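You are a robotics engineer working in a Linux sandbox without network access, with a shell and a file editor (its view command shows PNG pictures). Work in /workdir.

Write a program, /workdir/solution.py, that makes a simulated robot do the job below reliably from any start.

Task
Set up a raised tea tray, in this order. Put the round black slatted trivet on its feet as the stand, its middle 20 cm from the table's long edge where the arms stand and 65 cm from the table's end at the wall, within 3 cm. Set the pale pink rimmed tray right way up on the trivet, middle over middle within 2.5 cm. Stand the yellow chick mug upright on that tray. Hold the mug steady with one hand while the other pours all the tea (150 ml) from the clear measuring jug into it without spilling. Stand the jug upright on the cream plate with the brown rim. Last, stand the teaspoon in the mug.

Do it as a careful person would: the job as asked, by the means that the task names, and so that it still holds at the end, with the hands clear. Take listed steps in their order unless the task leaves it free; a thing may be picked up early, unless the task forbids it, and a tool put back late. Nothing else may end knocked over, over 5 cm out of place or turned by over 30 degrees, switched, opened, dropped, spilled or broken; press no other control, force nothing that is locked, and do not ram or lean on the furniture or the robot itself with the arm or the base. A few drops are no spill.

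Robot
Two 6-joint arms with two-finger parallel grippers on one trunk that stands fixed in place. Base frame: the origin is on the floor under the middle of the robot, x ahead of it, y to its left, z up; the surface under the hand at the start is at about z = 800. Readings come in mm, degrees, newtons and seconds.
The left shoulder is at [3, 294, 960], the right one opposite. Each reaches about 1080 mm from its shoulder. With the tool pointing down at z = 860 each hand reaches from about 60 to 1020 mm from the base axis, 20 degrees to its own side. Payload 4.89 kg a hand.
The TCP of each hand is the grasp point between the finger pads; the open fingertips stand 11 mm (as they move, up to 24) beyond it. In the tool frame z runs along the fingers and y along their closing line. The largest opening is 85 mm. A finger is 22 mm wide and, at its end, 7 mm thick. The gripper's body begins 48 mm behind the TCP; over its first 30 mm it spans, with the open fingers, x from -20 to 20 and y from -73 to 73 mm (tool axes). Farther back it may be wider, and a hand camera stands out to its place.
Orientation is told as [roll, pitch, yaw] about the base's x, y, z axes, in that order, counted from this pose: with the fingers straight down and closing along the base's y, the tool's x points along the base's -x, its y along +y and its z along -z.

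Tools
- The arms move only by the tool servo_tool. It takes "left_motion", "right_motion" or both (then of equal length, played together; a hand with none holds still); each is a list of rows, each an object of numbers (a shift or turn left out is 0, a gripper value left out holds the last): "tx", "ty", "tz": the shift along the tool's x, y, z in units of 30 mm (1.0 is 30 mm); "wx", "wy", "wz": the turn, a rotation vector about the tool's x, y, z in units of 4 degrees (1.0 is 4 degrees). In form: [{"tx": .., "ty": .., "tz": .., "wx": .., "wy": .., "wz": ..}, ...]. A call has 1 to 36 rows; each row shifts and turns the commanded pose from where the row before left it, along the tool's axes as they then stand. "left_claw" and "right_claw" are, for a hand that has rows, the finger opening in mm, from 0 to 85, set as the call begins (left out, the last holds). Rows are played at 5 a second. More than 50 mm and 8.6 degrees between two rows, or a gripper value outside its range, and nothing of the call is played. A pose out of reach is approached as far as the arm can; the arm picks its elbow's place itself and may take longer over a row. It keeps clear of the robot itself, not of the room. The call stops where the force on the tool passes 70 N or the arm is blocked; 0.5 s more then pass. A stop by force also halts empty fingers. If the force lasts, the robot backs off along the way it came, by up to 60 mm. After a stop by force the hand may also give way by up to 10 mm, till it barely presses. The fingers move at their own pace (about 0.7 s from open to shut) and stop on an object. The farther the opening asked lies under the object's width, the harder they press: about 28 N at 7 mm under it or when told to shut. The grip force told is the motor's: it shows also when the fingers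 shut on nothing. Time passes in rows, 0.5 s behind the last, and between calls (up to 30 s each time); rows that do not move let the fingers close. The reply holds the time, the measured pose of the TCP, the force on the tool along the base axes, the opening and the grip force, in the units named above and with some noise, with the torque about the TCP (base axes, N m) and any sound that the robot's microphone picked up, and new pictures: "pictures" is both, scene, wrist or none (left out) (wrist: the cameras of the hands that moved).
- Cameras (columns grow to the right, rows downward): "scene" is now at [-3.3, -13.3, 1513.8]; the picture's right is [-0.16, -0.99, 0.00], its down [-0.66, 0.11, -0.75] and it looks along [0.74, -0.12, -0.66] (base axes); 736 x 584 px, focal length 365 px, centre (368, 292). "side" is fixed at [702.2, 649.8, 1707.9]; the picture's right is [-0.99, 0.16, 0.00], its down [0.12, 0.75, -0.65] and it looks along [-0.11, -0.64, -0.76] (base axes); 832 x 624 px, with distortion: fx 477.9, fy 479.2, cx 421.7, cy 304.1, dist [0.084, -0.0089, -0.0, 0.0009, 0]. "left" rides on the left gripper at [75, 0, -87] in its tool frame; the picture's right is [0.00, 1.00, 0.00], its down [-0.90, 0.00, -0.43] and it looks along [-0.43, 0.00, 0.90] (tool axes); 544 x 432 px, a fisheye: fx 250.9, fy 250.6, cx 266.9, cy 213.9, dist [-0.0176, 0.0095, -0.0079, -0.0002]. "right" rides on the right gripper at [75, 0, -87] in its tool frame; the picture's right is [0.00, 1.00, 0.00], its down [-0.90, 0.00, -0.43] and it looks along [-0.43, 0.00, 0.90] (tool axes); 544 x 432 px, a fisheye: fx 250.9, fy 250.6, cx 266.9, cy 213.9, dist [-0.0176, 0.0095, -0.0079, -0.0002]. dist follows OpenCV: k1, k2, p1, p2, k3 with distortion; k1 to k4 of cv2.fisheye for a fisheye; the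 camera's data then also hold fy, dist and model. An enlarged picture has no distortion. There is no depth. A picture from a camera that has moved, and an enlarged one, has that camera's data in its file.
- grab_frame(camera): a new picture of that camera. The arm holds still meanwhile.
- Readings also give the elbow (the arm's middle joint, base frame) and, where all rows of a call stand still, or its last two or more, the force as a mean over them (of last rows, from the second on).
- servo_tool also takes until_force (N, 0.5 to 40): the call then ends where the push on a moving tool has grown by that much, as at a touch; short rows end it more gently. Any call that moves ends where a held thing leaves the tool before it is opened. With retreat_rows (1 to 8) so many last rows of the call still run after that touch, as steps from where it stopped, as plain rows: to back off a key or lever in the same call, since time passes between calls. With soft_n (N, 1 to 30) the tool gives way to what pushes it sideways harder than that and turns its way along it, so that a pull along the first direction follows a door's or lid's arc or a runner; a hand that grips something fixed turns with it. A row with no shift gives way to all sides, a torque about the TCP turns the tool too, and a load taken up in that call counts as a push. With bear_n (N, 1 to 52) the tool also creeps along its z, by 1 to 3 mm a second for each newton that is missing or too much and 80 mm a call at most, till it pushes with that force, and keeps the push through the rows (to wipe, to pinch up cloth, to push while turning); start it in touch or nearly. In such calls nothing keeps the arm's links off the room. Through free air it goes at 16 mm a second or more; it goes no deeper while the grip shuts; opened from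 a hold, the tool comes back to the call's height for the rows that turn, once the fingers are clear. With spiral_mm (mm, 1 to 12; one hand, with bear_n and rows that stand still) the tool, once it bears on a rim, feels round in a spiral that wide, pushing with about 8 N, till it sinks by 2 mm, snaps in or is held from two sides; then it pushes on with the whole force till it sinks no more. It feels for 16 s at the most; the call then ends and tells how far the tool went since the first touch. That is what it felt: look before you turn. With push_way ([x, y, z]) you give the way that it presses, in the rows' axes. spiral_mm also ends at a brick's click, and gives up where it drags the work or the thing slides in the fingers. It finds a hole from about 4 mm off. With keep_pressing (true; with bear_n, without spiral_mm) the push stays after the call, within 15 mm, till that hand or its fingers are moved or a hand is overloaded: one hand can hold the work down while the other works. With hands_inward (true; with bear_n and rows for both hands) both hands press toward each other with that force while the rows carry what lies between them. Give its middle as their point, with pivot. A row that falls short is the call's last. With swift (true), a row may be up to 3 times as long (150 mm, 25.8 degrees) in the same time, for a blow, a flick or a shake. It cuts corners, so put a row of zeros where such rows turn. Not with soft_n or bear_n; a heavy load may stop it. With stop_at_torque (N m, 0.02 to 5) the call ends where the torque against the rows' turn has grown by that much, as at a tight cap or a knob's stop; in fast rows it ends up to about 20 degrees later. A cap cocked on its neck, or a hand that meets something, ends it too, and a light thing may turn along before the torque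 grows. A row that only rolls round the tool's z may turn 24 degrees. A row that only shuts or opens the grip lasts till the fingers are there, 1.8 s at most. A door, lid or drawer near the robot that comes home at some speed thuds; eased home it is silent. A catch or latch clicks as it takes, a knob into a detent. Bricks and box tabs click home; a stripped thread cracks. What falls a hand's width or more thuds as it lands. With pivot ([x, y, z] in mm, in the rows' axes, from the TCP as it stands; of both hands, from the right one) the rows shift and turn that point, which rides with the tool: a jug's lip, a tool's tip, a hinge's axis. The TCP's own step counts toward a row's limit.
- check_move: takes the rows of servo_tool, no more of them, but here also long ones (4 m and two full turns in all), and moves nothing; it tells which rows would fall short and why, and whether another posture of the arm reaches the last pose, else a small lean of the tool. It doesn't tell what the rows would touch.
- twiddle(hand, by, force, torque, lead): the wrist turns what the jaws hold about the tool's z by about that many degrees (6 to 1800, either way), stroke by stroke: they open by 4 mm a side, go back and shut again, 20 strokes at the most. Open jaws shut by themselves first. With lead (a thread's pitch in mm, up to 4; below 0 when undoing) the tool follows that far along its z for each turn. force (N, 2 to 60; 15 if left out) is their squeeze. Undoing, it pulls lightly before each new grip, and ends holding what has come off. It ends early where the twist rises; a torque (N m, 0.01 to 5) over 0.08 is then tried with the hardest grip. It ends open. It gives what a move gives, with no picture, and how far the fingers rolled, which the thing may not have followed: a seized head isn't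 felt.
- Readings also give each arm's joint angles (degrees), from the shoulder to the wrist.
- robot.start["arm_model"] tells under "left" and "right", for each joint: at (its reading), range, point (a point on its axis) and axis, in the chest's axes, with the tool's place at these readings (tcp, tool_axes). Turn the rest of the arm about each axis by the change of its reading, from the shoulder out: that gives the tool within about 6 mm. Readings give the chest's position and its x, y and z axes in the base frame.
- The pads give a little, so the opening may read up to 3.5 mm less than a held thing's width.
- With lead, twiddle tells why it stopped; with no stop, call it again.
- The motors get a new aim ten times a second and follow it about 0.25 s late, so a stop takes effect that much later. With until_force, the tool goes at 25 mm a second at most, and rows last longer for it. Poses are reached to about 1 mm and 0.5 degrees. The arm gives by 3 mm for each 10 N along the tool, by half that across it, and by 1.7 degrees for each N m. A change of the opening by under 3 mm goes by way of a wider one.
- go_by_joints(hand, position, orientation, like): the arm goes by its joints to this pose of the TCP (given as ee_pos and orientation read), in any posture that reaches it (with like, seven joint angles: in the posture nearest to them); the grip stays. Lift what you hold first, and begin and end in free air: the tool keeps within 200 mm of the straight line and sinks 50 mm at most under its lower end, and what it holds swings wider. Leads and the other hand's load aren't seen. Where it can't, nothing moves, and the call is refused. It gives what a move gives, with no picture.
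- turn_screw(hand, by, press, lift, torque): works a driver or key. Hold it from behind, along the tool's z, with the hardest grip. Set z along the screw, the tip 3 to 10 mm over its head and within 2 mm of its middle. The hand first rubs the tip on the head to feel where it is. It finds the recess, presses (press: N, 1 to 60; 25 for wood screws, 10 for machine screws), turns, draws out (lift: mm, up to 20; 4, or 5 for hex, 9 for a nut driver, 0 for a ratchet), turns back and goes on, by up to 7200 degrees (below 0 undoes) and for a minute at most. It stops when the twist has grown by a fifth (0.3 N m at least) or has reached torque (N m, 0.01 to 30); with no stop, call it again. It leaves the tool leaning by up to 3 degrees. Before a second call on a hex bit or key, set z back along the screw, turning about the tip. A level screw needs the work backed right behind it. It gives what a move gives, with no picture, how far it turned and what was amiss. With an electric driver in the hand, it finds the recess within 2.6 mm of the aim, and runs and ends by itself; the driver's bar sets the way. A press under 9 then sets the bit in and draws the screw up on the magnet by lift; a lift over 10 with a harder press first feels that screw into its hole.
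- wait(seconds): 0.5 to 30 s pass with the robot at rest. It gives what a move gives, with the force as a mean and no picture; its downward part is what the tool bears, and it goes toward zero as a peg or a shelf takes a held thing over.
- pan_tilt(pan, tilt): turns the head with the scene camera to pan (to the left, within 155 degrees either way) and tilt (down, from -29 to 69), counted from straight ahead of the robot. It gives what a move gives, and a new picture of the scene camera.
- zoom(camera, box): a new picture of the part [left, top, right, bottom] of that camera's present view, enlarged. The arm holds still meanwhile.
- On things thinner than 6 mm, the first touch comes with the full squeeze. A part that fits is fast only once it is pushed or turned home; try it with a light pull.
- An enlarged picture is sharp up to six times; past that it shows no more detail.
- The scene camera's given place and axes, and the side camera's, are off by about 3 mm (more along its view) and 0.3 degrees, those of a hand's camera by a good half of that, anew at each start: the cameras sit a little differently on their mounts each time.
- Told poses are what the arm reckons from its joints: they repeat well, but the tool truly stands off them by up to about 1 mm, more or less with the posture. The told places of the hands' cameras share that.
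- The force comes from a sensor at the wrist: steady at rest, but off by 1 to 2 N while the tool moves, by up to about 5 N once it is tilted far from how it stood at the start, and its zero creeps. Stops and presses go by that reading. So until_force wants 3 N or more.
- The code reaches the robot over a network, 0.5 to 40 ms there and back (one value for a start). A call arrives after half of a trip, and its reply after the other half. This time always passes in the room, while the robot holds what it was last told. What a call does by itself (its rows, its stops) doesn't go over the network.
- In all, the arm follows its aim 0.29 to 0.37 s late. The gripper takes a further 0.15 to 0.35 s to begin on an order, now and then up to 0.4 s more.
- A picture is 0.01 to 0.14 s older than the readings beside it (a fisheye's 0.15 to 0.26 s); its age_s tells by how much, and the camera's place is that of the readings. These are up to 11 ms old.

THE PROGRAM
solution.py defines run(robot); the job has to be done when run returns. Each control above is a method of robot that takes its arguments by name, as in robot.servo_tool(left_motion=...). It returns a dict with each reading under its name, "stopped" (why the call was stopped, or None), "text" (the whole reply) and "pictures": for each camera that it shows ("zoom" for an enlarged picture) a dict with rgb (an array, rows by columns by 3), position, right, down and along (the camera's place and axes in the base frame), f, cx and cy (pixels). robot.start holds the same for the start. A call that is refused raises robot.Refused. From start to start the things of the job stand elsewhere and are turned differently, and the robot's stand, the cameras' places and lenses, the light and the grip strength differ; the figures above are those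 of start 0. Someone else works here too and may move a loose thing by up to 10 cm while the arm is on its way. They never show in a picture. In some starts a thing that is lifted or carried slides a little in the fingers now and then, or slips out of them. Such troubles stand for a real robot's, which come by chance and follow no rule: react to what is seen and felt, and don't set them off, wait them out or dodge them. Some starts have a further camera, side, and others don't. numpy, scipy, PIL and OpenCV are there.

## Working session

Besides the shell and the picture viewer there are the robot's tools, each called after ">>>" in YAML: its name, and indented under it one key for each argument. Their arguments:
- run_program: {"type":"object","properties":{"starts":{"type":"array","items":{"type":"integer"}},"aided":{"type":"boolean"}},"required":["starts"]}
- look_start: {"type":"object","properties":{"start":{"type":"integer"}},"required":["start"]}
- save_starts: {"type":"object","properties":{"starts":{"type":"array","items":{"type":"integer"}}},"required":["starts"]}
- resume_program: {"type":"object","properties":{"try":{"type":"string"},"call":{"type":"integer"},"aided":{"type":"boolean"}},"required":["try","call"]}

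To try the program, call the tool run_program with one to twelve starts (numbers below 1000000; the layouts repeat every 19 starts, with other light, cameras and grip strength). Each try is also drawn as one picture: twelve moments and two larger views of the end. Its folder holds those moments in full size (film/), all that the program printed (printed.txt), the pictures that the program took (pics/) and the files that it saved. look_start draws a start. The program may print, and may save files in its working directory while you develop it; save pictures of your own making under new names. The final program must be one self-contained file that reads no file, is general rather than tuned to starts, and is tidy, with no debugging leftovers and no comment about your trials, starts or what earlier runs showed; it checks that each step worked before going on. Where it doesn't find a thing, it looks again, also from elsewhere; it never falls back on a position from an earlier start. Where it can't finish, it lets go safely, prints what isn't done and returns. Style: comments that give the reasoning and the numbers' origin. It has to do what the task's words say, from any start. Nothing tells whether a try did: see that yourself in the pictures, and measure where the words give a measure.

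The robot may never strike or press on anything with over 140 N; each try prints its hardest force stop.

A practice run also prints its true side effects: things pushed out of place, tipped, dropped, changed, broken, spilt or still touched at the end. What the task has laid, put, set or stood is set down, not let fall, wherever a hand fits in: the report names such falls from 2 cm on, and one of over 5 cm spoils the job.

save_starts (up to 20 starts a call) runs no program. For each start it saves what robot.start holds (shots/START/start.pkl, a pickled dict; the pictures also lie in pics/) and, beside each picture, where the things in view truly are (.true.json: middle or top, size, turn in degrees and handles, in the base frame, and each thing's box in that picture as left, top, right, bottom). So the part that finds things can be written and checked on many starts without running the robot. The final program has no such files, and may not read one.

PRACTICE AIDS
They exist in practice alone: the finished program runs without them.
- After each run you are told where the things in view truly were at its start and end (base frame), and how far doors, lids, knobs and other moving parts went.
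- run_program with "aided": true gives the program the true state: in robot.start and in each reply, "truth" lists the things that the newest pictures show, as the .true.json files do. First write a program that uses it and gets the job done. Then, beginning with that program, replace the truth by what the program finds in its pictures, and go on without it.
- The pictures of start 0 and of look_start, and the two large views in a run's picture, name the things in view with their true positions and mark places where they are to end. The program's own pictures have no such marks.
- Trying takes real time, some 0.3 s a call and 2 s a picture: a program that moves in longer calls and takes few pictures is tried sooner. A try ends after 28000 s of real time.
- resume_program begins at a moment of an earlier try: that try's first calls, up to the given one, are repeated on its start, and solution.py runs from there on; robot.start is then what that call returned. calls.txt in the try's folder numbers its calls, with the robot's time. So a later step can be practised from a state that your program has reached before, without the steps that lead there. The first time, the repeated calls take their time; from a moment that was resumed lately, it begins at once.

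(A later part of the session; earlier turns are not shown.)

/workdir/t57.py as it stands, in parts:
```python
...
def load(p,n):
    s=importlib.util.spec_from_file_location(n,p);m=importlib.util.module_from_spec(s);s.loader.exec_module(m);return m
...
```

View /workdir/runs/037_start199/film.png

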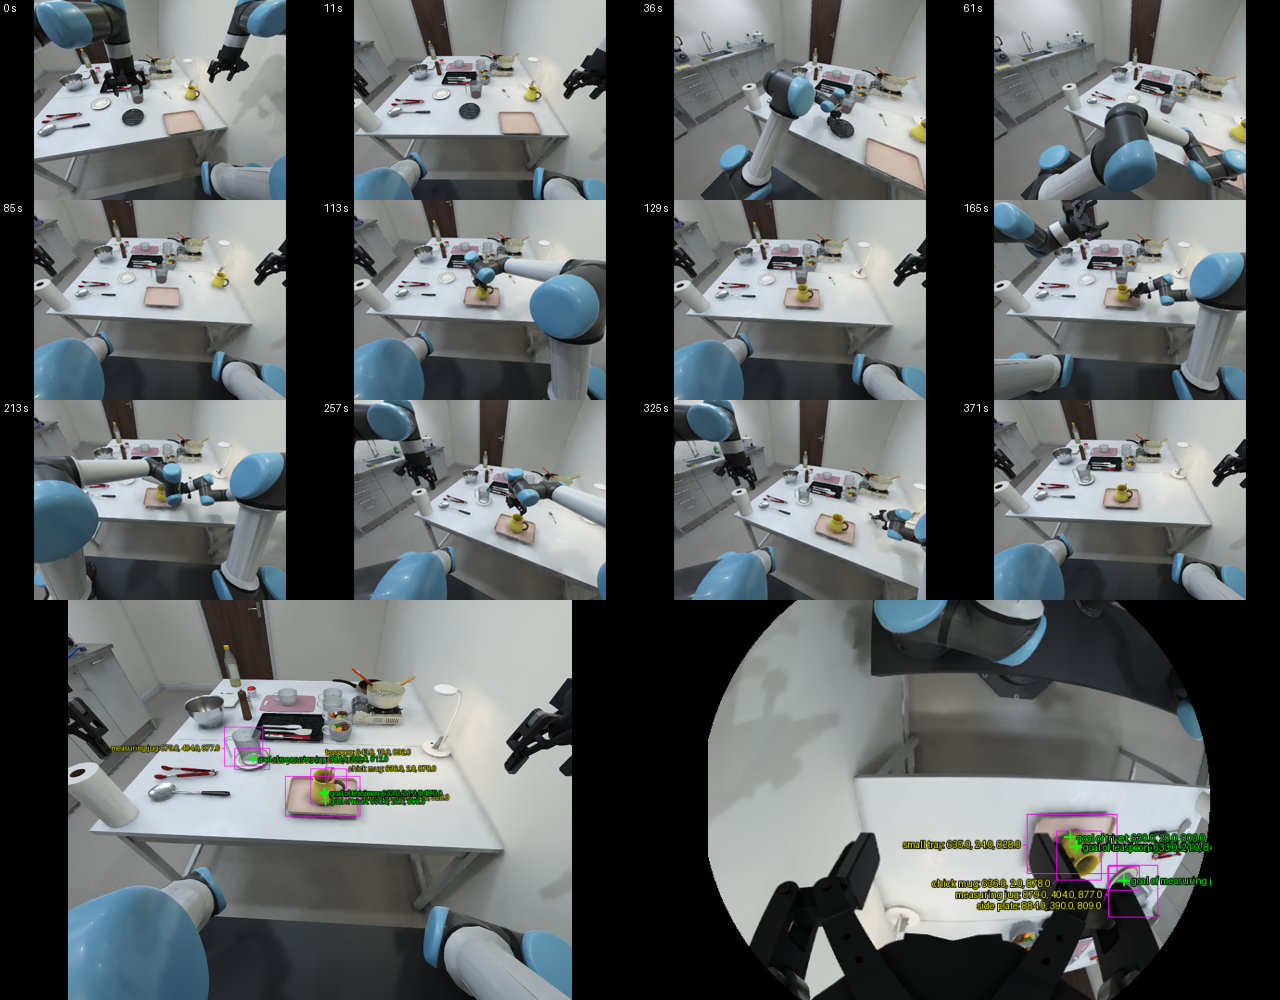

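>>> run_program:
  starts: [5001,5002,5003,5004,5005,5006,5007,5008,5009,5010,5011,5012]

```text
start 5001: the program ran to its end; ended at 379 s after 158 calls; force stops 0; side effects: none; picture: runs/038_start5001/film.png
truly, at the start (base frame, mm): trivet middle [600.0, 300.0, 809.0], turned 90.0 degrees; back table top [740.0, 184.0, 800.0], turned 90.0 degrees; small tray middle [593.0, -242.0, 810.0], turned 90.0 degrees; chick mug middle [768.0, -499.0, 857.0], turned 1.0 degrees; measuring jug middle [843.0, 55.0, 872.0], turned -23.0 degrees; side plate middle [842.0, 342.0, 809.0], turned -148.0 degrees; teaspoon middle [832.0, -280.0, 807.0], turned -95.0 degrees
truly, at the end (base frame, mm): trivet middle [631.0, 65.0, 809.0], turned 92.0 degrees; back table top [740.0, 184.0, 800.0], turned 90.0 degrees; small tray middle [633.0, 64.0, 828.0], turned 90.0 degrees; chick mug middle [642.0, 46.0, 878.0], turned -5.0 degrees; measuring jug middle [845.0, 360.0, 877.0], turned 92.0 degrees; side plate middle [842.0, 342.0, 809.0], turned -148.0 degrees; teaspoon middle [641.0, 75.0, 891.0], turned -119.0 degrees
truly, parts that move: lamp head turns from -30 (shut) to 50 (open) degrees: -0.4 at the start, -0.4 to -0.4 on the way, -0.4 at the end; lamp button slides from 0 (shut) to 2 (open) mm: -0 at the start, -0 to -0 on the way, -0 at the end; thermometer button slides from 0 (shut) to 2 (open) mm: -0 at the start, -0 to -0 on the way, -0 at the end
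All steps are done.

start 5002: the program ran to its end; ended at 349 s after 143 calls; force stops 0; side effects: none; picture: runs/038_start5002/film.png
truly, at the start (base frame, mm): trivet middle [647.0, 309.0, 809.0], turned 101.0 degrees; back table top [790.0, 134.0, 800.0], turned 90.0 degrees; small tray middle [667.0, -268.0, 810.0], turned 90.0 degrees; chick mug middle [908.0, -332.0, 857.0], turned 45.0 degrees; measuring jug middle [908.0, 55.0, 872.0], turned 64.0 degrees; side plate middle [932.0, 305.0, 809.0], turned -123.0 degrees; teaspoon middle [908.0, -161.0, 807.0], turned 22.0 degrees
truly, at the end (base frame, mm): trivet middle [678.0, 18.0, 809.0], turned 101.0 degrees; back table top [790.0, 134.0, 800.0], turned 90.0 degrees; small tray middle [682.0, 19.0, 828.0], turned 90.0 degrees; chick mug middle [682.0, 1.0, 878.0], turned -29.0 degrees; measuring jug middle [936.0, 320.0, 877.0], turned 76.0 degrees; side plate middle [932.0, 305.0, 809.0], turned -123.0 degrees; teaspoon middle [691.0, 9.0, 892.0], turned 135.0 degrees
truly, parts that move: lamp head turns from -30 (shut) to 50 (open) degrees: -0.4 at the start, -0.4 to -0.4 on the way, -0.4 at the end; lamp button slides from 0 (shut) to 2 (open) mm: -0 at the start, -0 to -0 on the way, -0 at the end; thermometer button slides from 0 (shut) to 2 (open) mm: -0 at the start, -0 to -0 on the way, -0 at the end
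All steps are done.

start 5003: the program ran to its end; ended at 377 s after 161 calls; force stops 0; side effects: none; picture: runs/038_start5003/film.png
truly, at the start (base frame, mm): trivet middle [279.0, 219.0, 809.0], turned -176.0 degrees; back table top [490.0, 184.0, 800.0], turned 90.0 degrees; small tray middle [336.0, -183.0, 810.0], turned 90.0 degrees; chick mug middle [502.0, -510.0, 857.0], turned 132.0 degrees; measuring jug middle [619.0, 87.0, 872.0], turned -125.0 degrees; side plate middle [587.0, 329.0, 809.0], turned 130.0 degrees; teaspoon middle [655.0, -298.0, 807.0], turned -124.0 degrees; lamp head middle [703.0, -402.0, 1135.0], turned to -0.4 degrees (shut -30.0, open 50.0)
truly, at the end (base frame, mm): trivet middle [379.0, 78.0, 809.0], turned -177.0 degrees; back table top [490.0, 184.0, 800.0], turned 90.0 degrees; small tray middle [383.0, 78.0, 828.0], turned 90.0 degrees; chick mug middle [390.0, 60.0, 878.0], turned -22.0 degrees; measuring jug middle [585.0, 338.0, 877.0], turned 121.0 degrees; side plate middle [587.0, 329.0, 809.0], turned 130.0 degrees; teaspoon middle [385.0, 95.0, 892.0], turned -87.0 degrees; lamp head middle [703.0, -402.0, 1135.0], turned to -0.4 degrees (shut -30.0, open 50.0)
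truly, parts that move: lamp head turns from -30 (shut) to 50 (open) degrees: -0.4 at the start, -0.4 to -0.4 on the way, -0.4 at the end; lamp button slides from 0 (shut) to 2 (open) mm: -0 at the start, -0 to -0 on the way, -0 at the end; thermometer button slides from 0 (shut) to 2 (open) mm: -0 at the start, -0 to -0 on the way, -0 at the end
All steps are done.

start 5004: the program ran to its end; ended at 425 s after 175 calls; force stops 0; side effects: none; picture: runs/038_start5004/film.png
truly, at the start (base frame, mm): trivet middle [530.0, 152.0, 809.0], turned 103.0 degrees; back table top [690.0, 84.0, 800.0], turned 90.0 degrees; small tray middle [531.0, -295.0, 810.0], turned 90.0 degrees; chick mug middle [767.0, -490.0, 857.0], turned -169.0 degrees; measuring jug middle [872.0, -18.0, 872.0], turned 113.0 degrees; side plate middle [777.0, 328.0, 809.0], turned 91.0 degrees; teaspoon middle [761.0, -312.0, 807.0], turned -168.0 degrees
truly, at the end (base frame, mm): trivet middle [580.0, -27.0, 809.0], turned 103.0 degrees; back table top [690.0, 84.0, 800.0], turned 90.0 degrees; small tray middle [581.0, -26.0, 828.0], turned 90.0 degrees; chick mug middle [575.0, -44.0, 878.0], turned -15.0 degrees; measuring jug middle [771.0, 345.0, 877.0], turned 119.0 degrees; side plate middle [777.0, 328.0, 809.0], turned 91.0 degrees; teaspoon middle [569.0, -8.0, 893.0], turned -90.0 degrees
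truly, parts that move: lamp head turns from -30 (shut) to 50 (open) degrees: -0.4 at the start, -0.4 to -0.4 on the way, -0.4 at the end; lamp button slides from 0 (shut) to 2 (open) mm: -0 at the start, -0 to -0 on the way, -0 at the end; thermometer button slides from 0 (shut) to 2 (open) mm: -0 at the start, -0 to -0 on the way, -0 at the end
All steps are done.

start 5005: the program ran to its end; ended at 460 s after 200 calls; force stops 0; side effects: none; picture: runs/038_start5005/film.png
truly, at the start (base frame, mm): trivet middle [595.0, 264.0, 809.0], turned -91.0 degrees; back table top [790.0, 134.0, 800.0], turned 90.0 degrees; small tray middle [580.0, -257.0, 810.0], turned 90.0 degrees; chick mug middle [715.0, -544.0, 857.0], turned -135.0 degrees; measuring jug middle [939.0, -128.0, 872.0], turned 21.0 degrees; side plate middle [812.0, 259.0, 809.0], turned 175.0 degrees; teaspoon middle [829.0, -369.0, 807.0], turned 145.0 degrees
truly, at the end (base frame, mm): trivet middle [677.0, 28.0, 809.0], turned -91.0 degrees; back table top [790.0, 134.0, 800.0], turned 90.0 degrees; small tray middle [677.0, 30.0, 828.0], turned 90.0 degrees; chick mug middle [671.0, 14.0, 878.0], turned -23.0 degrees; measuring jug middle [816.0, 269.0, 877.0], turned 77.0 degrees; side plate middle [812.0, 259.0, 809.0], turned 175.0 degrees; teaspoon middle [682.0, 26.0, 892.0], turned 147.0 degrees
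truly, parts that move: lamp head turns from -30 (shut) to 50 (open) degrees: -0.4 at the start, -0.4 to -0.4 on the way, -0.4 at the end; lamp button slides from 0 (shut) to 2 (open) mm: -0 at the start, -0 to -0 on the way, -0 at the end; thermometer button slides from 0 (shut) to 2 (open) mm: -0 at the start, -0 to -0 on the way, -0 at the end
Trying to set the tray on the trivet: the left arm stopped: stopped in row 13 (left hand): the held thing left the tool; the commanded pose is now the measured one.
Trying to set the tray on the trivet: the tray is no longer seen where it was.
All steps are done.

start 5006: the program ran to its end; ended at 346 s after 142 calls; force stops 0; side effects: none; picture: runs/038_start5006/film.png
truly, at the start (base frame, mm): trivet middle [657.0, 91.0, 809.0], turned 82.0 degrees; back table top [740.0, 134.0, 800.0], turned 90.0 degrees; small tray middle [535.0, -295.0, 810.0], turned 90.0 degrees; chick mug middle [828.0, -500.0, 857.0], turned -58.0 degrees; measuring jug middle [868.0, 57.0, 872.0], turned 88.0 degrees; side plate middle [884.0, 390.0, 809.0], turned 66.0 degrees; teaspoon middle [904.0, -261.0, 807.0], turned 21.0 degrees
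truly, at the end (base frame, mm): trivet middle [632.0, 26.0, 809.0], turned 82.0 degrees; back table top [740.0, 134.0, 800.0], turned 90.0 degrees; small tray middle [632.0, 25.0, 828.0], turned 90.0 degrees; chick mug middle [635.0, 5.0, 878.0], turned -25.0 degrees; measuring jug middle [883.0, 403.0, 877.0], turned 105.0 degrees; side plate middle [884.0, 390.0, 809.0], turned 66.0 degrees; teaspoon middle [641.0, 13.0, 891.0], turned 134.0 degrees
truly, parts that move: thermometer button slides from 0 (shut) to 2 (open) mm: -0 at the start, -0 to -0 on the way, -0 at the end; lamp head turns from -30 (shut) to 50 (open) degrees: -0.4 at the start, -0.4 to -0.4 on the way, -0.4 at the end; lamp button slides from 0 (shut) to 2 (open) mm: -0 at the start, -0 to -0 on the way, -0 at the end
All steps are done.

start 5007: the program ran to its end; ended at 426 s after 175 calls; force stops 0; side effects: none; picture: runs/038_start5007/film.png
truly, at the start (base frame, mm): trivet middle [547.0, 257.0, 809.0], turned -57.0 degrees; back table top [740.0, 184.0, 800.0], turned 90.0 degrees; small tray middle [566.0, -302.0, 810.0], turned 90.0 degrees; chick mug middle [842.0, -384.0, 857.0], turned -149.0 degrees; measuring jug middle [914.0, 61.0, 872.0], turned 161.0 degrees; side plate middle [933.0, 330.0, 809.0], turned 83.0 degrees; teaspoon middle [805.0, -160.0, 807.0], turned 118.0 degrees
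truly, at the end (base frame, mm): trivet middle [627.0, 74.0, 809.0], turned -59.0 degrees; back table top [740.0, 184.0, 800.0], turned 90.0 degrees; small tray middle [629.0, 78.0, 828.0], turned 90.0 degrees; chick mug middle [630.0, 63.0, 878.0], turned -33.0 degrees; measuring jug middle [935.0, 340.0, 877.0], turned 90.0 degrees; side plate middle [933.0, 330.0, 809.0], turned 83.0 degrees; teaspoon middle [644.0, 84.0, 891.0], turned -164.0 degrees
truly, parts that move: lamp head turns from -30 (shut) to 50 (open) degrees: -0.4 at the start, -0.4 to -0.4 on the way, -0.4 at the end; lamp button slides from 0 (shut) to 2 (open) mm: -0 at the start, -0 to -0 on the way, -0 at the end; thermometer button slides from 0 (shut) to 2 (open) mm: -0 at the start, -0 to -0 on the way, -0 at the end
All steps are done.

start 5008: the program ran to its end; ended at 433 s after 178 calls; force stops 0; side effects: none; picture: runs/038_start5008/film.png
truly, at the start (base frame, mm): trivet middle [469.0, 171.0, 809.0], turned 21.0 degrees; back table top [690.0, 84.0, 800.0], turned 90.0 degrees; small tray middle [477.0, -347.0, 810.0], turned 90.0 degrees; chick mug middle [704.0, -540.0, 857.0], turned 178.0 degrees; measuring jug middle [813.0, -22.0, 872.0], turned -35.0 degrees; side plate middle [818.0, 346.0, 809.0], turned -17.0 degrees; teaspoon middle [699.0, -363.0, 807.0], turned 151.0 degrees
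truly, at the end (base frame, mm): trivet middle [581.0, -28.0, 809.0], turned 20.0 degrees; back table top [690.0, 84.0, 800.0], turned 90.0 degrees; small tray middle [583.0, -28.0, 828.0], turned 90.0 degrees; chick mug middle [581.0, -43.0, 878.0], turned -9.0 degrees; measuring jug middle [812.0, 363.0, 877.0], turned 119.0 degrees; side plate middle [818.0, 346.0, 809.0], turned -17.0 degrees; teaspoon middle [587.0, -33.0, 892.0], turned 157.0 degrees
truly, parts that move: lamp head turns from -30 (shut) to 50 (open) degrees: -0.4 at the start, -0.4 to -0.4 on the way, -0.4 at the end; lamp button slides from 0 (shut) to 2 (open) mm: -0 at the start, -0 to -0 on the way, -0 at the end; thermometer button slides from 0 (shut) to 2 (open) mm: -0 at the start, -0 to -0 on the way, -0 at the end
All steps are done.

start 5009: the program ran to its end; ended at 444 s after 191 calls; force stops 0; side effects: none; picture: runs/038_start5009/film.png
truly, at the start (base frame, mm): trivet middle [518.0, 154.0, 809.0], turned -80.0 degrees; back table top [740.0, 134.0, 800.0], turned 90.0 degrees; small tray middle [712.0, -259.0, 810.0], turned 90.0 degrees; chick mug middle [957.0, -369.0, 857.0], turned -14.0 degrees; measuring jug middle [887.0, -7.0, 872.0], turned -20.0 degrees; side plate middle [856.0, 269.0, 809.0], turned 24.0 degrees; teaspoon middle [957.0, -161.0, 807.0], turned 156.0 degrees
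truly, at the end (base frame, mm): trivet middle [631.0, 23.0, 809.0], turned -82.0 degrees; back table top [740.0, 134.0, 800.0], turned 90.0 degrees; small tray middle [631.0, 22.0, 828.0], turned 90.0 degrees; chick mug middle [632.0, 4.0, 878.0], turned -25.0 degrees; measuring jug middle [859.0, 289.0, 877.0], turned 92.0 degrees; side plate middle [856.0, 269.0, 809.0], turned 24.0 degrees; teaspoon middle [642.0, 28.0, 891.0], turned -168.0 degrees
truly, parts that move: lamp head turns from -30 (shut) to 50 (open) degrees: -0.4 at the start, -0.4 to -0.4 on the way, -0.4 at the end; lamp button slides from 0 (shut) to 2 (open) mm: -0 at the start, -0 to -0 on the way, -0 at the end; thermometer button slides from 0 (shut) to 2 (open) mm: -0 at the start, -0 to -0 on the way, -0 at the end
Trying to stand the spoon in the mug: the right arm stopped: stopped in row 9 (right hand): the held thing left the tool; the commanded pose is now the measured one.
All steps are done.

start 5010: the program ran to its end; ended at 397 s after 159 calls; force stops 0; side effects: none; picture: runs/038_start5010/film.png
truly, at the start (base frame, mm): trivet middle [535.0, 310.0, 809.0], turned -10.0 degrees; back table top [690.0, 134.0, 800.0], turned 90.0 degrees; small tray middle [518.0, -248.0, 810.0], turned 90.0 degrees; chick mug middle [852.0, -380.0, 857.0], turned 7.0 degrees; measuring jug middle [892.0, 67.0, 872.0], turned 5.0 degrees; side plate middle [839.0, 308.0, 809.0], turned 30.0 degrees; teaspoon middle [724.0, -240.0, 807.0], turned -85.0 degrees
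truly, at the end (base frame, mm): trivet middle [574.0, 18.0, 809.0], turned -11.0 degrees; back table top [690.0, 134.0, 800.0], turned 90.0 degrees; small tray middle [573.0, 16.0, 828.0], turned 90.0 degrees; chick mug middle [571.0, -2.0, 878.0], turned -26.0 degrees; measuring jug middle [836.0, 325.0, 877.0], turned 108.0 degrees; side plate middle [839.0, 308.0, 809.0], turned 30.0 degrees; teaspoon middle [579.0, 28.0, 892.0], turned -132.0 degrees
truly, parts that move: lamp head turns from -30 (shut) to 50 (open) degrees: -0.4 at the start, -0.4 to -0.4 on the way, -0.4 at the end; lamp button slides from 0 (shut) to 2 (open) mm: -0 at the start, -0 to -0 on the way, -0 at the end; thermometer button slides from 0 (shut) to 2 (open) mm: -0 at the start, -0 to -0 on the way, -0 at the end
All steps are done.

start 5011: the program ran to its end; ended at 428 s after 175 calls; force stops 0; side effects: none; picture: runs/038_start5011/film.png
truly, at the start (base frame, mm): trivet middle [618.0, 180.0, 809.0], turned -114.0 degrees; back table top [740.0, 84.0, 800.0], turned 90.0 degrees; small tray middle [548.0, -357.0, 810.0], turned 90.0 degrees; chick mug middle [815.0, -448.0, 857.0], turned 34.0 degrees; measuring jug middle [900.0, -40.0, 872.0], turned 110.0 degrees; side plate middle [936.0, 375.0, 809.0], turned 75.0 degrees; teaspoon middle [895.0, -242.0, 807.0], turned -132.0 degrees
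truly, at the end (base frame, mm): trivet middle [629.0, -32.0, 809.0], turned -114.0 degrees; back table top [740.0, 84.0, 800.0], turned 90.0 degrees; small tray middle [627.0, -30.0, 828.0], turned 90.0 degrees; chick mug middle [629.0, -50.0, 878.0], turned -24.0 degrees; measuring jug middle [930.0, 392.0, 877.0], turned 121.0 degrees; side plate middle [936.0, 375.0, 809.0], turned 75.0 degrees; teaspoon middle [617.0, -20.0, 892.0], turned -47.0 degrees
truly, parts that move: lamp head turns from -30 (shut) to 50 (open) degrees: -0.4 at the start, -0.4 to -0.4 on the way, -0.4 at the end; lamp button slides from 0 (shut) to 2 (open) mm: -0 at the start, -0 to -0 on the way, -0 at the end; thermometer button slides from 0 (shut) to 2 (open) mm: -0 at the start, -0 to -0 on the way, -0 at the end
All steps are done.

start 5012: the program ran to its end; ended at 413 s after 174 calls; force stops 0; side effects: none; picture: runs/038_start5012/film.png
truly, at the start (base frame, mm): trivet middle [554.0, 104.0, 809.0], turned 24.0 degrees; back table top [690.0, 134.0, 800.0], turned 90.0 degrees; small tray middle [528.0, -375.0, 810.0], turned 90.0 degrees; chick mug middle [741.0, -547.0, 857.0], turned 6.0 degrees; measuring jug middle [803.0, 110.0, 872.0], turned -98.0 degrees; side plate middle [810.0, 341.0, 809.0], turned -68.0 degrees; teaspoon middle [780.0, -318.0, 807.0], turned 163.0 degrees
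truly, at the end (base frame, mm): trivet middle [579.0, 23.0, 809.0], turned 22.0 degrees; back table top [690.0, 134.0, 800.0], turned 90.0 degrees; small tray middle [581.0, 31.0, 828.0], turned 75.0 degrees; chick mug middle [584.0, 8.0, 878.0], turned -27.0 degrees; measuring jug middle [815.0, 355.0, 877.0], turned 76.0 degrees; side plate middle [810.0, 341.0, 809.0], turned -68.0 degrees; teaspoon middle [587.0, 44.0, 893.0], turned -104.0 degrees
truly, parts that move: lamp head turns from -30 (shut) to 50 (open) degrees: -0.4 at the start, -0.4 to -0.4 on the way, -0.4 at the end; lamp button slides from 0 (shut) to 2 (open) mm: -0 at the start, -0 to -0 on the way, -0 at the end; thermometer button slides from 0 (shut) to 2 (open) mm: -0 at the start, -0 to -0 on the way, -0 at the end
All steps are done.
```

```bash
cd /workdir; python - <<'E'
import glob,json,collections
c=collections.Counter()
for f in glob.glob('shots/*/pics/*scene*.true.json')+glob.glob('shots/*/*scene*.true.json'):
    d=json.load(open(f)); d=d if isinstance(d,list) else d.get('things',d)
    for t in d:
        if t.get('name') in('trivet','small tray','chick mug','measuring jug','teaspoon','side plate'): c[t['name'],t.get('tilt')]+=1
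print(sorted(c.items(),key=str))
E
grep -n -i -E "trial|earlier run|start [0-9]|debug|DEV|TODO|open\(" solution.py
```

```text
[(('chick mug', 0), 19), (('measuring jug', 0), 19), (('side plate', 0), 19), (('small tray', 0), 19), (('teaspoon', 0), 19), (('trivet', 0), 19)]
```

>>> run_program:
  starts: [5013,5014,5015,5016,5017,5018,5019,71001,71002,71003,71004,71005]

```text
start 5013: the program ran to its end; ended at 425 s after 176 calls; force stops 0; side effects: none; picture: runs/039_start5013/film.png
truly, at the start (base frame, mm): trivet middle [694.0, 277.0, 809.0], turned -176.0 degrees; back table top [790.0, 134.0, 800.0], turned 90.0 degrees; small tray middle [600.0, -284.0, 810.0], turned 90.0 degrees; chick mug middle [886.0, -494.0, 857.0], turned -120.0 degrees; measuring jug middle [918.0, -191.0, 872.0], turned 85.0 degrees; side plate middle [936.0, 372.0, 809.0], turned 42.0 degrees; teaspoon middle [747.0, -324.0, 807.0], turned 77.0 degrees
truly, at the end (base frame, mm): trivet middle [677.0, 27.0, 809.0], turned -175.0 degrees; back table top [790.0, 134.0, 800.0], turned 90.0 degrees; small tray middle [679.0, 27.0, 828.0], turned 90.0 degrees; chick mug middle [683.0, 15.0, 878.0], turned -12.0 degrees; measuring jug middle [931.0, 382.0, 877.0], turned 89.0 degrees; side plate middle [936.0, 372.0, 809.0], turned 42.0 degrees; teaspoon middle [689.0, 22.0, 892.0], turned 133.0 degrees
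truly, parts that move: thermometer button slides from 0 (shut) to 2 (open) mm: -0 at the start, -0 to -0 on the way, -0 at the end; lamp head turns from -30 (shut) to 50 (open) degrees: -0.4 at the start, -0.4 to -0.4 on the way, -0.4 at the end; lamp button slides from 0 (shut) to 2 (open) mm: -0 at the start, -0 to -0 on the way, -0 at the end
All steps are done.

start 5014: the program ran to its end; ended at 401 s after 167 calls; force stops 0; side effects: none; picture: runs/039_start5014/film.png
truly, at the start (base frame, mm): trivet middle [657.0, 95.0, 809.0], turned 79.0 degrees; back table top [740.0, 84.0, 800.0], turned 90.0 degrees; small tray middle [622.0, -425.0, 810.0], turned 90.0 degrees; chick mug middle [861.0, -437.0, 857.0], turned -178.0 degrees; measuring jug middle [878.0, 34.0, 872.0], turned -180.0 degrees; side plate middle [908.0, 347.0, 809.0], turned -87.0 degrees; teaspoon middle [944.0, -174.0, 807.0], turned 53.0 degrees
truly, at the end (base frame, mm): trivet middle [629.0, -31.0, 809.0], turned 83.0 degrees; back table top [740.0, 84.0, 800.0], turned 90.0 degrees; small tray middle [630.0, -30.0, 828.0], turned 90.0 degrees; chick mug middle [630.0, -49.0, 878.0], turned -28.0 degrees; measuring jug middle [900.0, 333.0, 877.0], turned -114.0 degrees; side plate middle [908.0, 347.0, 809.0], turned -87.0 degrees; teaspoon middle [644.0, -39.0, 892.0], turned 152.0 degrees
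truly, parts that move: thermometer button slides from 0 (shut) to 2 (open) mm: -0 at the start, -0 to -0 on the way, -0 at the end; lamp head turns from -30 (shut) to 50 (open) degrees: -0.4 at the start, -0.4 to -0.4 on the way, -0.4 at the end; lamp button slides from 0 (shut) to 2 (open) mm: -0 at the start, -0 to -0 on the way, -0 at the end
Trying to put the trivet in its place: the trivet is no longer seen where it was.
All steps are done.

start 5015: the program ran to its end; ended at 417 s after 174 calls; force stops 0; side effects: none; picture: runs/039_start5015/film.png
truly, at the start (base frame, mm): trivet middle [552.0, 60.0, 809.0], turned -113.0 degrees; back table top [740.0, 84.0, 800.0], turned 90.0 degrees; small tray middle [662.0, -400.0, 810.0], turned 90.0 degrees; chick mug middle [891.0, -390.0, 857.0], turned -88.0 degrees; measuring jug middle [905.0, -28.0, 872.0], turned -64.0 degrees; side plate middle [837.0, 257.0, 809.0], turned -80.0 degrees; teaspoon middle [915.0, -239.0, 807.0], turned 158.0 degrees
truly, at the end (base frame, mm): trivet middle [628.0, -31.0, 809.0], turned -115.0 degrees; back table top [740.0, 84.0, 800.0], turned 90.0 degrees; small tray middle [629.0, -28.0, 828.0], turned 90.0 degrees; chick mug middle [631.0, -48.0, 878.0], turned -27.0 degrees; measuring jug middle [833.0, 270.0, 877.0], turned 103.0 degrees; side plate middle [837.0, 257.0, 809.0], turned -80.0 degrees; teaspoon middle [643.0, -27.0, 891.0], turned -165.0 degrees
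truly, parts that move: lamp head turns from -30 (shut) to 50 (open) degrees: -0.4 at the start, -0.4 to -0.4 on the way, -0.4 at the end; lamp button slides from 0 (shut) to 2 (open) mm: -0 at the start, -0 to -0 on the way, -0 at the end; thermometer button slides from 0 (shut) to 2 (open) mm: -0 at the start, -0 to -0 on the way, -0 at the end
All steps are done.

start 5016: the program ran to its end; ended at 421 s after 175 calls; force stops 0; side effects: none; picture: runs/039_start5016/film.png
truly, at the start (base frame, mm): trivet middle [508.0, 70.0, 809.0], turned -96.0 degrees; back table top [740.0, 134.0, 800.0], turned 90.0 degrees; small tray middle [579.0, -463.0, 810.0], turned 90.0 degrees; chick mug middle [819.0, -469.0, 857.0], turned 176.0 degrees; measuring jug middle [893.0, 63.0, 872.0], turned -176.0 degrees; side plate middle [822.0, 307.0, 809.0], turned 27.0 degrees; teaspoon middle [838.0, -85.0, 807.0], turned -176.0 degrees; lamp head middle [952.0, -452.0, 1135.0], turned to -0.4 degrees (shut -30.0, open 50.0)
truly, at the end (base frame, mm): trivet middle [630.0, 23.0, 809.0], turned -97.0 degrees; back table top [740.0, 134.0, 800.0], turned 90.0 degrees; small tray middle [632.0, 20.0, 828.0], turned 90.0 degrees; chick mug middle [636.0, 5.0, 878.0], turned -22.0 degrees; measuring jug middle [818.0, 323.0, 877.0], turned 106.0 degrees; side plate middle [822.0, 307.0, 809.0], turned 27.0 degrees; teaspoon middle [647.0, 24.0, 891.0], turned -178.0 degrees
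truly, parts that move: lamp head turns from -30 (shut) to 50 (open) degrees: -0.4 at the start, -0.4 to -0.4 on the way, -0.4 at the end; lamp button slides from 0 (shut) to 2 (open) mm: -0 at the start, -0 to -0 on the way, -0 at the end; thermometer button slides from 0 (shut) to 2 (open) mm: -0 at the start, -0 to -0 on the way, -0 at the end
All steps are done.

start 5017: the program ran to its end; ended at 416 s after 175 calls; force stops 0; side effects: none; picture: runs/039_start5017/film.png
truly, at the start (base frame, mm): trivet middle [717.0, 206.0, 809.0], turned -125.0 degrees; back table top [790.0, 134.0, 800.0], turned 90.0 degrees; small tray middle [596.0, -394.0, 810.0], turned 90.0 degrees; chick mug middle [873.0, -420.0, 857.0], turned 73.0 degrees; measuring jug middle [965.0, -85.0, 872.0], turned -4.0 degrees; side plate middle [1000.0, 235.0, 809.0], turned -86.0 degrees; teaspoon middle [972.0, -255.0, 807.0], turned -112.0 degrees
truly, at the end (base frame, mm): trivet middle [682.0, 27.0, 809.0], turned -123.0 degrees; back table top [790.0, 134.0, 800.0], turned 90.0 degrees; small tray middle [684.0, 27.0, 828.0], turned 90.0 degrees; chick mug middle [686.0, 8.0, 878.0], turned -25.0 degrees; measuring jug middle [1003.0, 250.0, 877.0], turned 93.0 degrees; side plate middle [1000.0, 235.0, 809.0], turned -86.0 degrees; teaspoon middle [693.0, 38.0, 891.0], turned -133.0 degrees
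truly, parts that move: thermometer button slides from 0 (shut) to 2 (open) mm: -0 at the start, -0 to -0 on the way, -0 at the end; lamp head turns from -30 (shut) to 50 (open) degrees: -0.4 at the start, -0.4 to -0.4 on the way, -0.4 at the end; lamp button slides from 0 (shut) to 2 (open) mm: -0 at the start, -0 to -0 on the way, -0 at the end
All steps are done.

start 5018: the program ran to its end; ended at 377 s after 157 calls; force stops 0; side effects: none; picture: runs/039_start5018/film.png
truly, at the start (base frame, mm): trivet middle [621.0, 10.0, 809.0], turned -128.0 degrees; back table top [790.0, 84.0, 800.0], turned 90.0 degrees; small tray middle [553.0, -410.0, 810.0], turned 90.0 degrees; chick mug middle [896.0, -426.0, 857.0], turned 62.0 degrees; measuring jug middle [922.0, -30.0, 872.0], turned -59.0 degrees; side plate middle [893.0, 262.0, 809.0], turned -88.0 degrees; teaspoon middle [757.0, -244.0, 807.0], turned -29.0 degrees; lamp head middle [1002.0, -502.0, 1135.0], turned to -0.4 degrees (shut -30.0, open 50.0)
truly, at the end (base frame, mm): trivet middle [679.0, -22.0, 809.0], turned -127.0 degrees; back table top [790.0, 84.0, 800.0], turned 90.0 degrees; small tray middle [682.0, -20.0, 828.0], turned 90.0 degrees; chick mug middle [684.0, -41.0, 878.0], turned -23.0 degrees; measuring jug middle [897.0, 249.0, 877.0], turned -75.0 degrees; side plate middle [893.0, 262.0, 809.0], turned -88.0 degrees; teaspoon middle [682.0, -8.0, 892.0], turned -92.0 degrees
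truly, parts that move: lamp head turns from -30 (shut) to 50 (open) degrees: -0.4 at the start, -0.4 to -0.4 on the way, -0.4 at the end; lamp button slides from 0 (shut) to 2 (open) mm: -0 at the start, -0 to -0 on the way, -0 at the end; thermometer button slides from 0 (shut) to 2 (open) mm: -0 at the start, -0 to -0 on the way, -0 at the end
All steps are done.

start 5019: the program ran to its end; ended at 393 s after 160 calls; force stops 0; side effects: none; picture: runs/039_start5019/film.png
truly, at the start (base frame, mm): trivet middle [550.0, 286.0, 809.0], turned 178.0 degrees; back table top [740.0, 134.0, 800.0], turned 90.0 degrees; small tray middle [503.0, -284.0, 810.0], turned 90.0 degrees; chick mug middle [801.0, -560.0, 857.0], turned 58.0 degrees; measuring jug middle [832.0, 52.0, 872.0], turned 107.0 degrees; side plate middle [904.0, 445.0, 809.0], turned -28.0 degrees; teaspoon middle [844.0, -128.0, 807.0], turned 27.0 degrees
truly, at the end (base frame, mm): trivet middle [630.0, 20.0, 809.0], turned 177.0 degrees; back table top [740.0, 134.0, 800.0], turned 90.0 degrees; small tray middle [629.0, 20.0, 828.0], turned 89.0 degrees; chick mug middle [625.0, 6.0, 878.0], turned -37.0 degrees; measuring jug middle [893.0, 456.0, 877.0], turned 136.0 degrees; side plate middle [904.0, 445.0, 809.0], turned -28.0 degrees; teaspoon middle [638.0, 14.0, 892.0], turned 136.0 degrees
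truly, parts that move: lamp head turns from -30 (shut) to 50 (open) degrees: -0.4 at the start, -0.4 to -0.4 on the way, -0.4 at the end; lamp button slides from 0 (shut) to 2 (open) mm: -0 at the start, -0 to -0 on the way, -0 at the end; thermometer button slides from 0 (shut) to 2 (open) mm: -0 at the start, -0 to -0 on the way, -0 at the end
All steps are done.

start 71001: the program ran to its end; ended at 388 s after 160 calls; force stops 0; side effects: none; picture: runs/039_start71001/film.png
truly, at the start (base frame, mm): trivet middle [657.0, 95.0, 809.0], turned 79.0 degrees; back table top [740.0, 84.0, 800.0], turned 90.0 degrees; small tray middle [622.0, -425.0, 810.0], turned 90.0 degrees; chick mug middle [861.0, -437.0, 857.0], turned -178.0 degrees; measuring jug middle [878.0, 34.0, 872.0], turned -180.0 degrees; side plate middle [908.0, 347.0, 809.0], turned -87.0 degrees; teaspoon middle [944.0, -174.0, 807.0], turned 53.0 degrees
truly, at the end (base frame, mm): trivet middle [626.0, -26.0, 809.0], turned 79.0 degrees; back table top [740.0, 84.0, 800.0], turned 90.0 degrees; small tray middle [629.0, -24.0, 828.0], turned 90.0 degrees; chick mug middle [631.0, -45.0, 878.0], turned -24.0 degrees; measuring jug middle [900.0, 332.0, 877.0], turned -122.0 degrees; side plate middle [908.0, 347.0, 809.0], turned -87.0 degrees; teaspoon middle [640.0, -35.0, 892.0], turned 152.0 degrees
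truly, parts that move: thermometer button slides from 0 (shut) to 2 (open) mm: -0 at the start, -0 to -0 on the way, -0 at the end; lamp head turns from -30 (shut) to 50 (open) degrees: -0.4 at the start, -0.4 to -0.4 on the way, -0.4 at the end; lamp button slides from 0 (shut) to 2 (open) mm: -0 at the start, -0 to -0 on the way, -0 at the end
All steps are done.

start 71002: the program ran to its end; ended at 411 s after 174 calls; force stops 0; side effects: none; picture: runs/039_start71002/film.png
truly, at the start (base frame, mm): trivet middle [552.0, 60.0, 809.0], turned -113.0 degrees; back table top [740.0, 84.0, 800.0], turned 90.0 degrees; small tray middle [662.0, -400.0, 810.0], turned 90.0 degrees; chick mug middle [891.0, -390.0, 857.0], turned -88.0 degrees; measuring jug middle [905.0, -28.0, 872.0], turned -64.0 degrees; side plate middle [837.0, 257.0, 809.0], turned -80.0 degrees; teaspoon middle [915.0, -239.0, 807.0], turned 158.0 degrees; lamp head middle [952.0, -502.0, 1135.0], turned to -0.4 degrees (shut -30.0, open 50.0)
truly, at the end (base frame, mm): trivet middle [627.0, -29.0, 809.0], turned -115.0 degrees; back table top [740.0, 84.0, 800.0], turned 90.0 degrees; small tray middle [627.0, -25.0, 828.0], turned 90.0 degrees; chick mug middle [634.0, -42.0, 878.0], turned -16.0 degrees; measuring jug middle [833.0, 277.0, 877.0], turned 106.0 degrees; side plate middle [837.0, 257.0, 809.0], turned -80.0 degrees; teaspoon middle [643.0, -19.0, 892.0], turned -166.0 degrees
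truly, parts that move: lamp head turns from -30 (shut) to 50 (open) degrees: -0.4 at the start, -0.4 to -0.4 on the way, -0.4 at the end; lamp button slides from 0 (shut) to 2 (open) mm: -0 at the start, -0 to -0 on the way, -0 at the end; thermometer button slides from 0 (shut) to 2 (open) mm: -0 at the start, -0 to -0 on the way, -0 at the end
All steps are done.

start 71003: the program ran to its end; ended at 429 s after 175 calls; force stops 0; side effects: none; picture: runs/039_start71003/film.png
truly, at the start (base frame, mm): trivet middle [508.0, 70.0, 809.0], turned -96.0 degrees; back table top [740.0, 134.0, 800.0], turned 90.0 degrees; small tray middle [579.0, -463.0, 810.0], turned 90.0 degrees; chick mug middle [819.0, -469.0, 857.0], turned 176.0 degrees; measuring jug middle [893.0, 63.0, 872.0], turned -176.0 degrees; side plate middle [822.0, 307.0, 809.0], turned 27.0 degrees; teaspoon middle [838.0, -85.0, 807.0], turned -176.0 degrees
truly, at the end (base frame, mm): trivet middle [629.0, 21.0, 809.0], turned -97.0 degrees; back table top [740.0, 134.0, 800.0], turned 90.0 degrees; small tray middle [629.0, 24.0, 828.0], turned 90.0 degrees; chick mug middle [634.0, 6.0, 878.0], turned -24.0 degrees; measuring jug middle [819.0, 322.0, 877.0], turned 106.0 degrees; side plate middle [822.0, 307.0, 809.0], turned 27.0 degrees; teaspoon middle [649.0, 25.0, 892.0], turned -178.0 degrees
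truly, parts that move: lamp head turns from -30 (shut) to 50 (open) degrees: -0.4 at the start, -0.4 to -0.4 on the way, -0.4 at the end; lamp button slides from 0 (shut) to 2 (open) mm: -0 at the start, -0 to -0 on the way, -0 at the end; thermometer button slides from 0 (shut) to 2 (open) mm: -0 at the start, -0 to -0 on the way, -0 at the end
All steps are done.

start 71004: the program ran to its end; ended at 426 s after 175 calls; force stops 0; side effects: none; picture: runs/039_start71004/film.png
truly, at the start (base frame, mm): trivet middle [717.0, 206.0, 809.0], turned -125.0 degrees; back table top [790.0, 134.0, 800.0], turned 90.0 degrees; small tray middle [596.0, -394.0, 810.0], turned 90.0 degrees; chick mug middle [873.0, -420.0, 857.0], turned 73.0 degrees; measuring jug middle [965.0, -85.0, 872.0], turned -4.0 degrees; side plate middle [1000.0, 235.0, 809.0], turned -86.0 degrees; teaspoon middle [972.0, -255.0, 807.0], turned -112.0 degrees
truly, at the end (base frame, mm): trivet middle [680.0, 23.0, 809.0], turned -123.0 degrees; back table top [790.0, 134.0, 800.0], turned 90.0 degrees; small tray middle [683.0, 29.0, 828.0], turned 90.0 degrees; chick mug middle [684.0, 8.0, 878.0], turned -31.0 degrees; measuring jug middle [1002.0, 244.0, 877.0], turned 92.0 degrees; side plate middle [1000.0, 235.0, 809.0], turned -86.0 degrees; teaspoon middle [696.0, 37.0, 892.0], turned -133.0 degrees
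truly, parts that move: thermometer button slides from 0 (shut) to 2 (open) mm: -0 at the start, -0 to -0 on the way, -0 at the end; lamp head turns from -30 (shut) to 50 (open) degrees: -0.4 at the start, -0.4 to -0.4 on the way, -0.4 at the end; lamp button slides from 0 (shut) to 2 (open) mm: -0 at the start, -0 to -0 on the way, -0 at the end
All steps are done.

start 71005: the program ran to its end; ended at 376 s after 157 calls; force stops 0; side effects: none; picture: runs/039_start71005/film.png
truly, at the start (base frame, mm): trivet middle [621.0, 10.0, 809.0], turned -128.0 degrees; back table top [790.0, 84.0, 800.0], turned 90.0 degrees; small tray middle [553.0, -410.0, 810.0], turned 90.0 degrees; chick mug middle [896.0, -426.0, 857.0], turned 62.0 degrees; measuring jug middle [922.0, -30.0, 872.0], turned -59.0 degrees; side plate middle [893.0, 262.0, 809.0], turned -88.0 degrees; teaspoon middle [757.0, -244.0, 807.0], turned -29.0 degrees
truly, at the end (base frame, mm): trivet middle [679.0, -27.0, 809.0], turned -127.0 degrees; back table top [790.0, 84.0, 800.0], turned 90.0 degrees; small tray middle [680.0, -26.0, 828.0], turned 90.0 degrees; chick mug middle [683.0, -43.0, 878.0], turned -25.0 degrees; measuring jug middle [896.0, 244.0, 877.0], turned -75.0 degrees; side plate middle [893.0, 262.0, 809.0], turned -88.0 degrees; teaspoon middle [681.0, -9.0, 892.0], turned -90.0 degrees
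truly, parts that move: lamp head turns from -30 (shut) to 50 (open) degrees: -0.4 at the start, -0.4 to -0.4 on the way, -0.4 at the end; lamp button slides from 0 (shut) to 2 (open) mm: -0 at the start, -0 to -0 on the way, -0 at the end; thermometer button slides from 0 (shut) to 2 (open) mm: -0 at the start, -0 to -0 on the way, -0 at the end
All steps are done.
```

```bash
cd /workdir && cmp solution.py good_v3.py && echo SAME && python3 -m py_compile solution.py && echo COMPILES && wc -l solution.py && grep -n -i -E "open\(|pickle|truth|imwrite|\.save\(|np\.load|batch|start 0|earlier run" solution.py | head
```

```text
SAME
COMPILES
1700 solution.py
779:        batch = 30000  # remap takes no more rows at once
780:        values = [cv2.remap(image, u[i:i + batch], v[i:i + batch], cv2.INTER_LINEAR,
781:                            borderValue=np.nan) for i in range(0, len(u), batch)]
```

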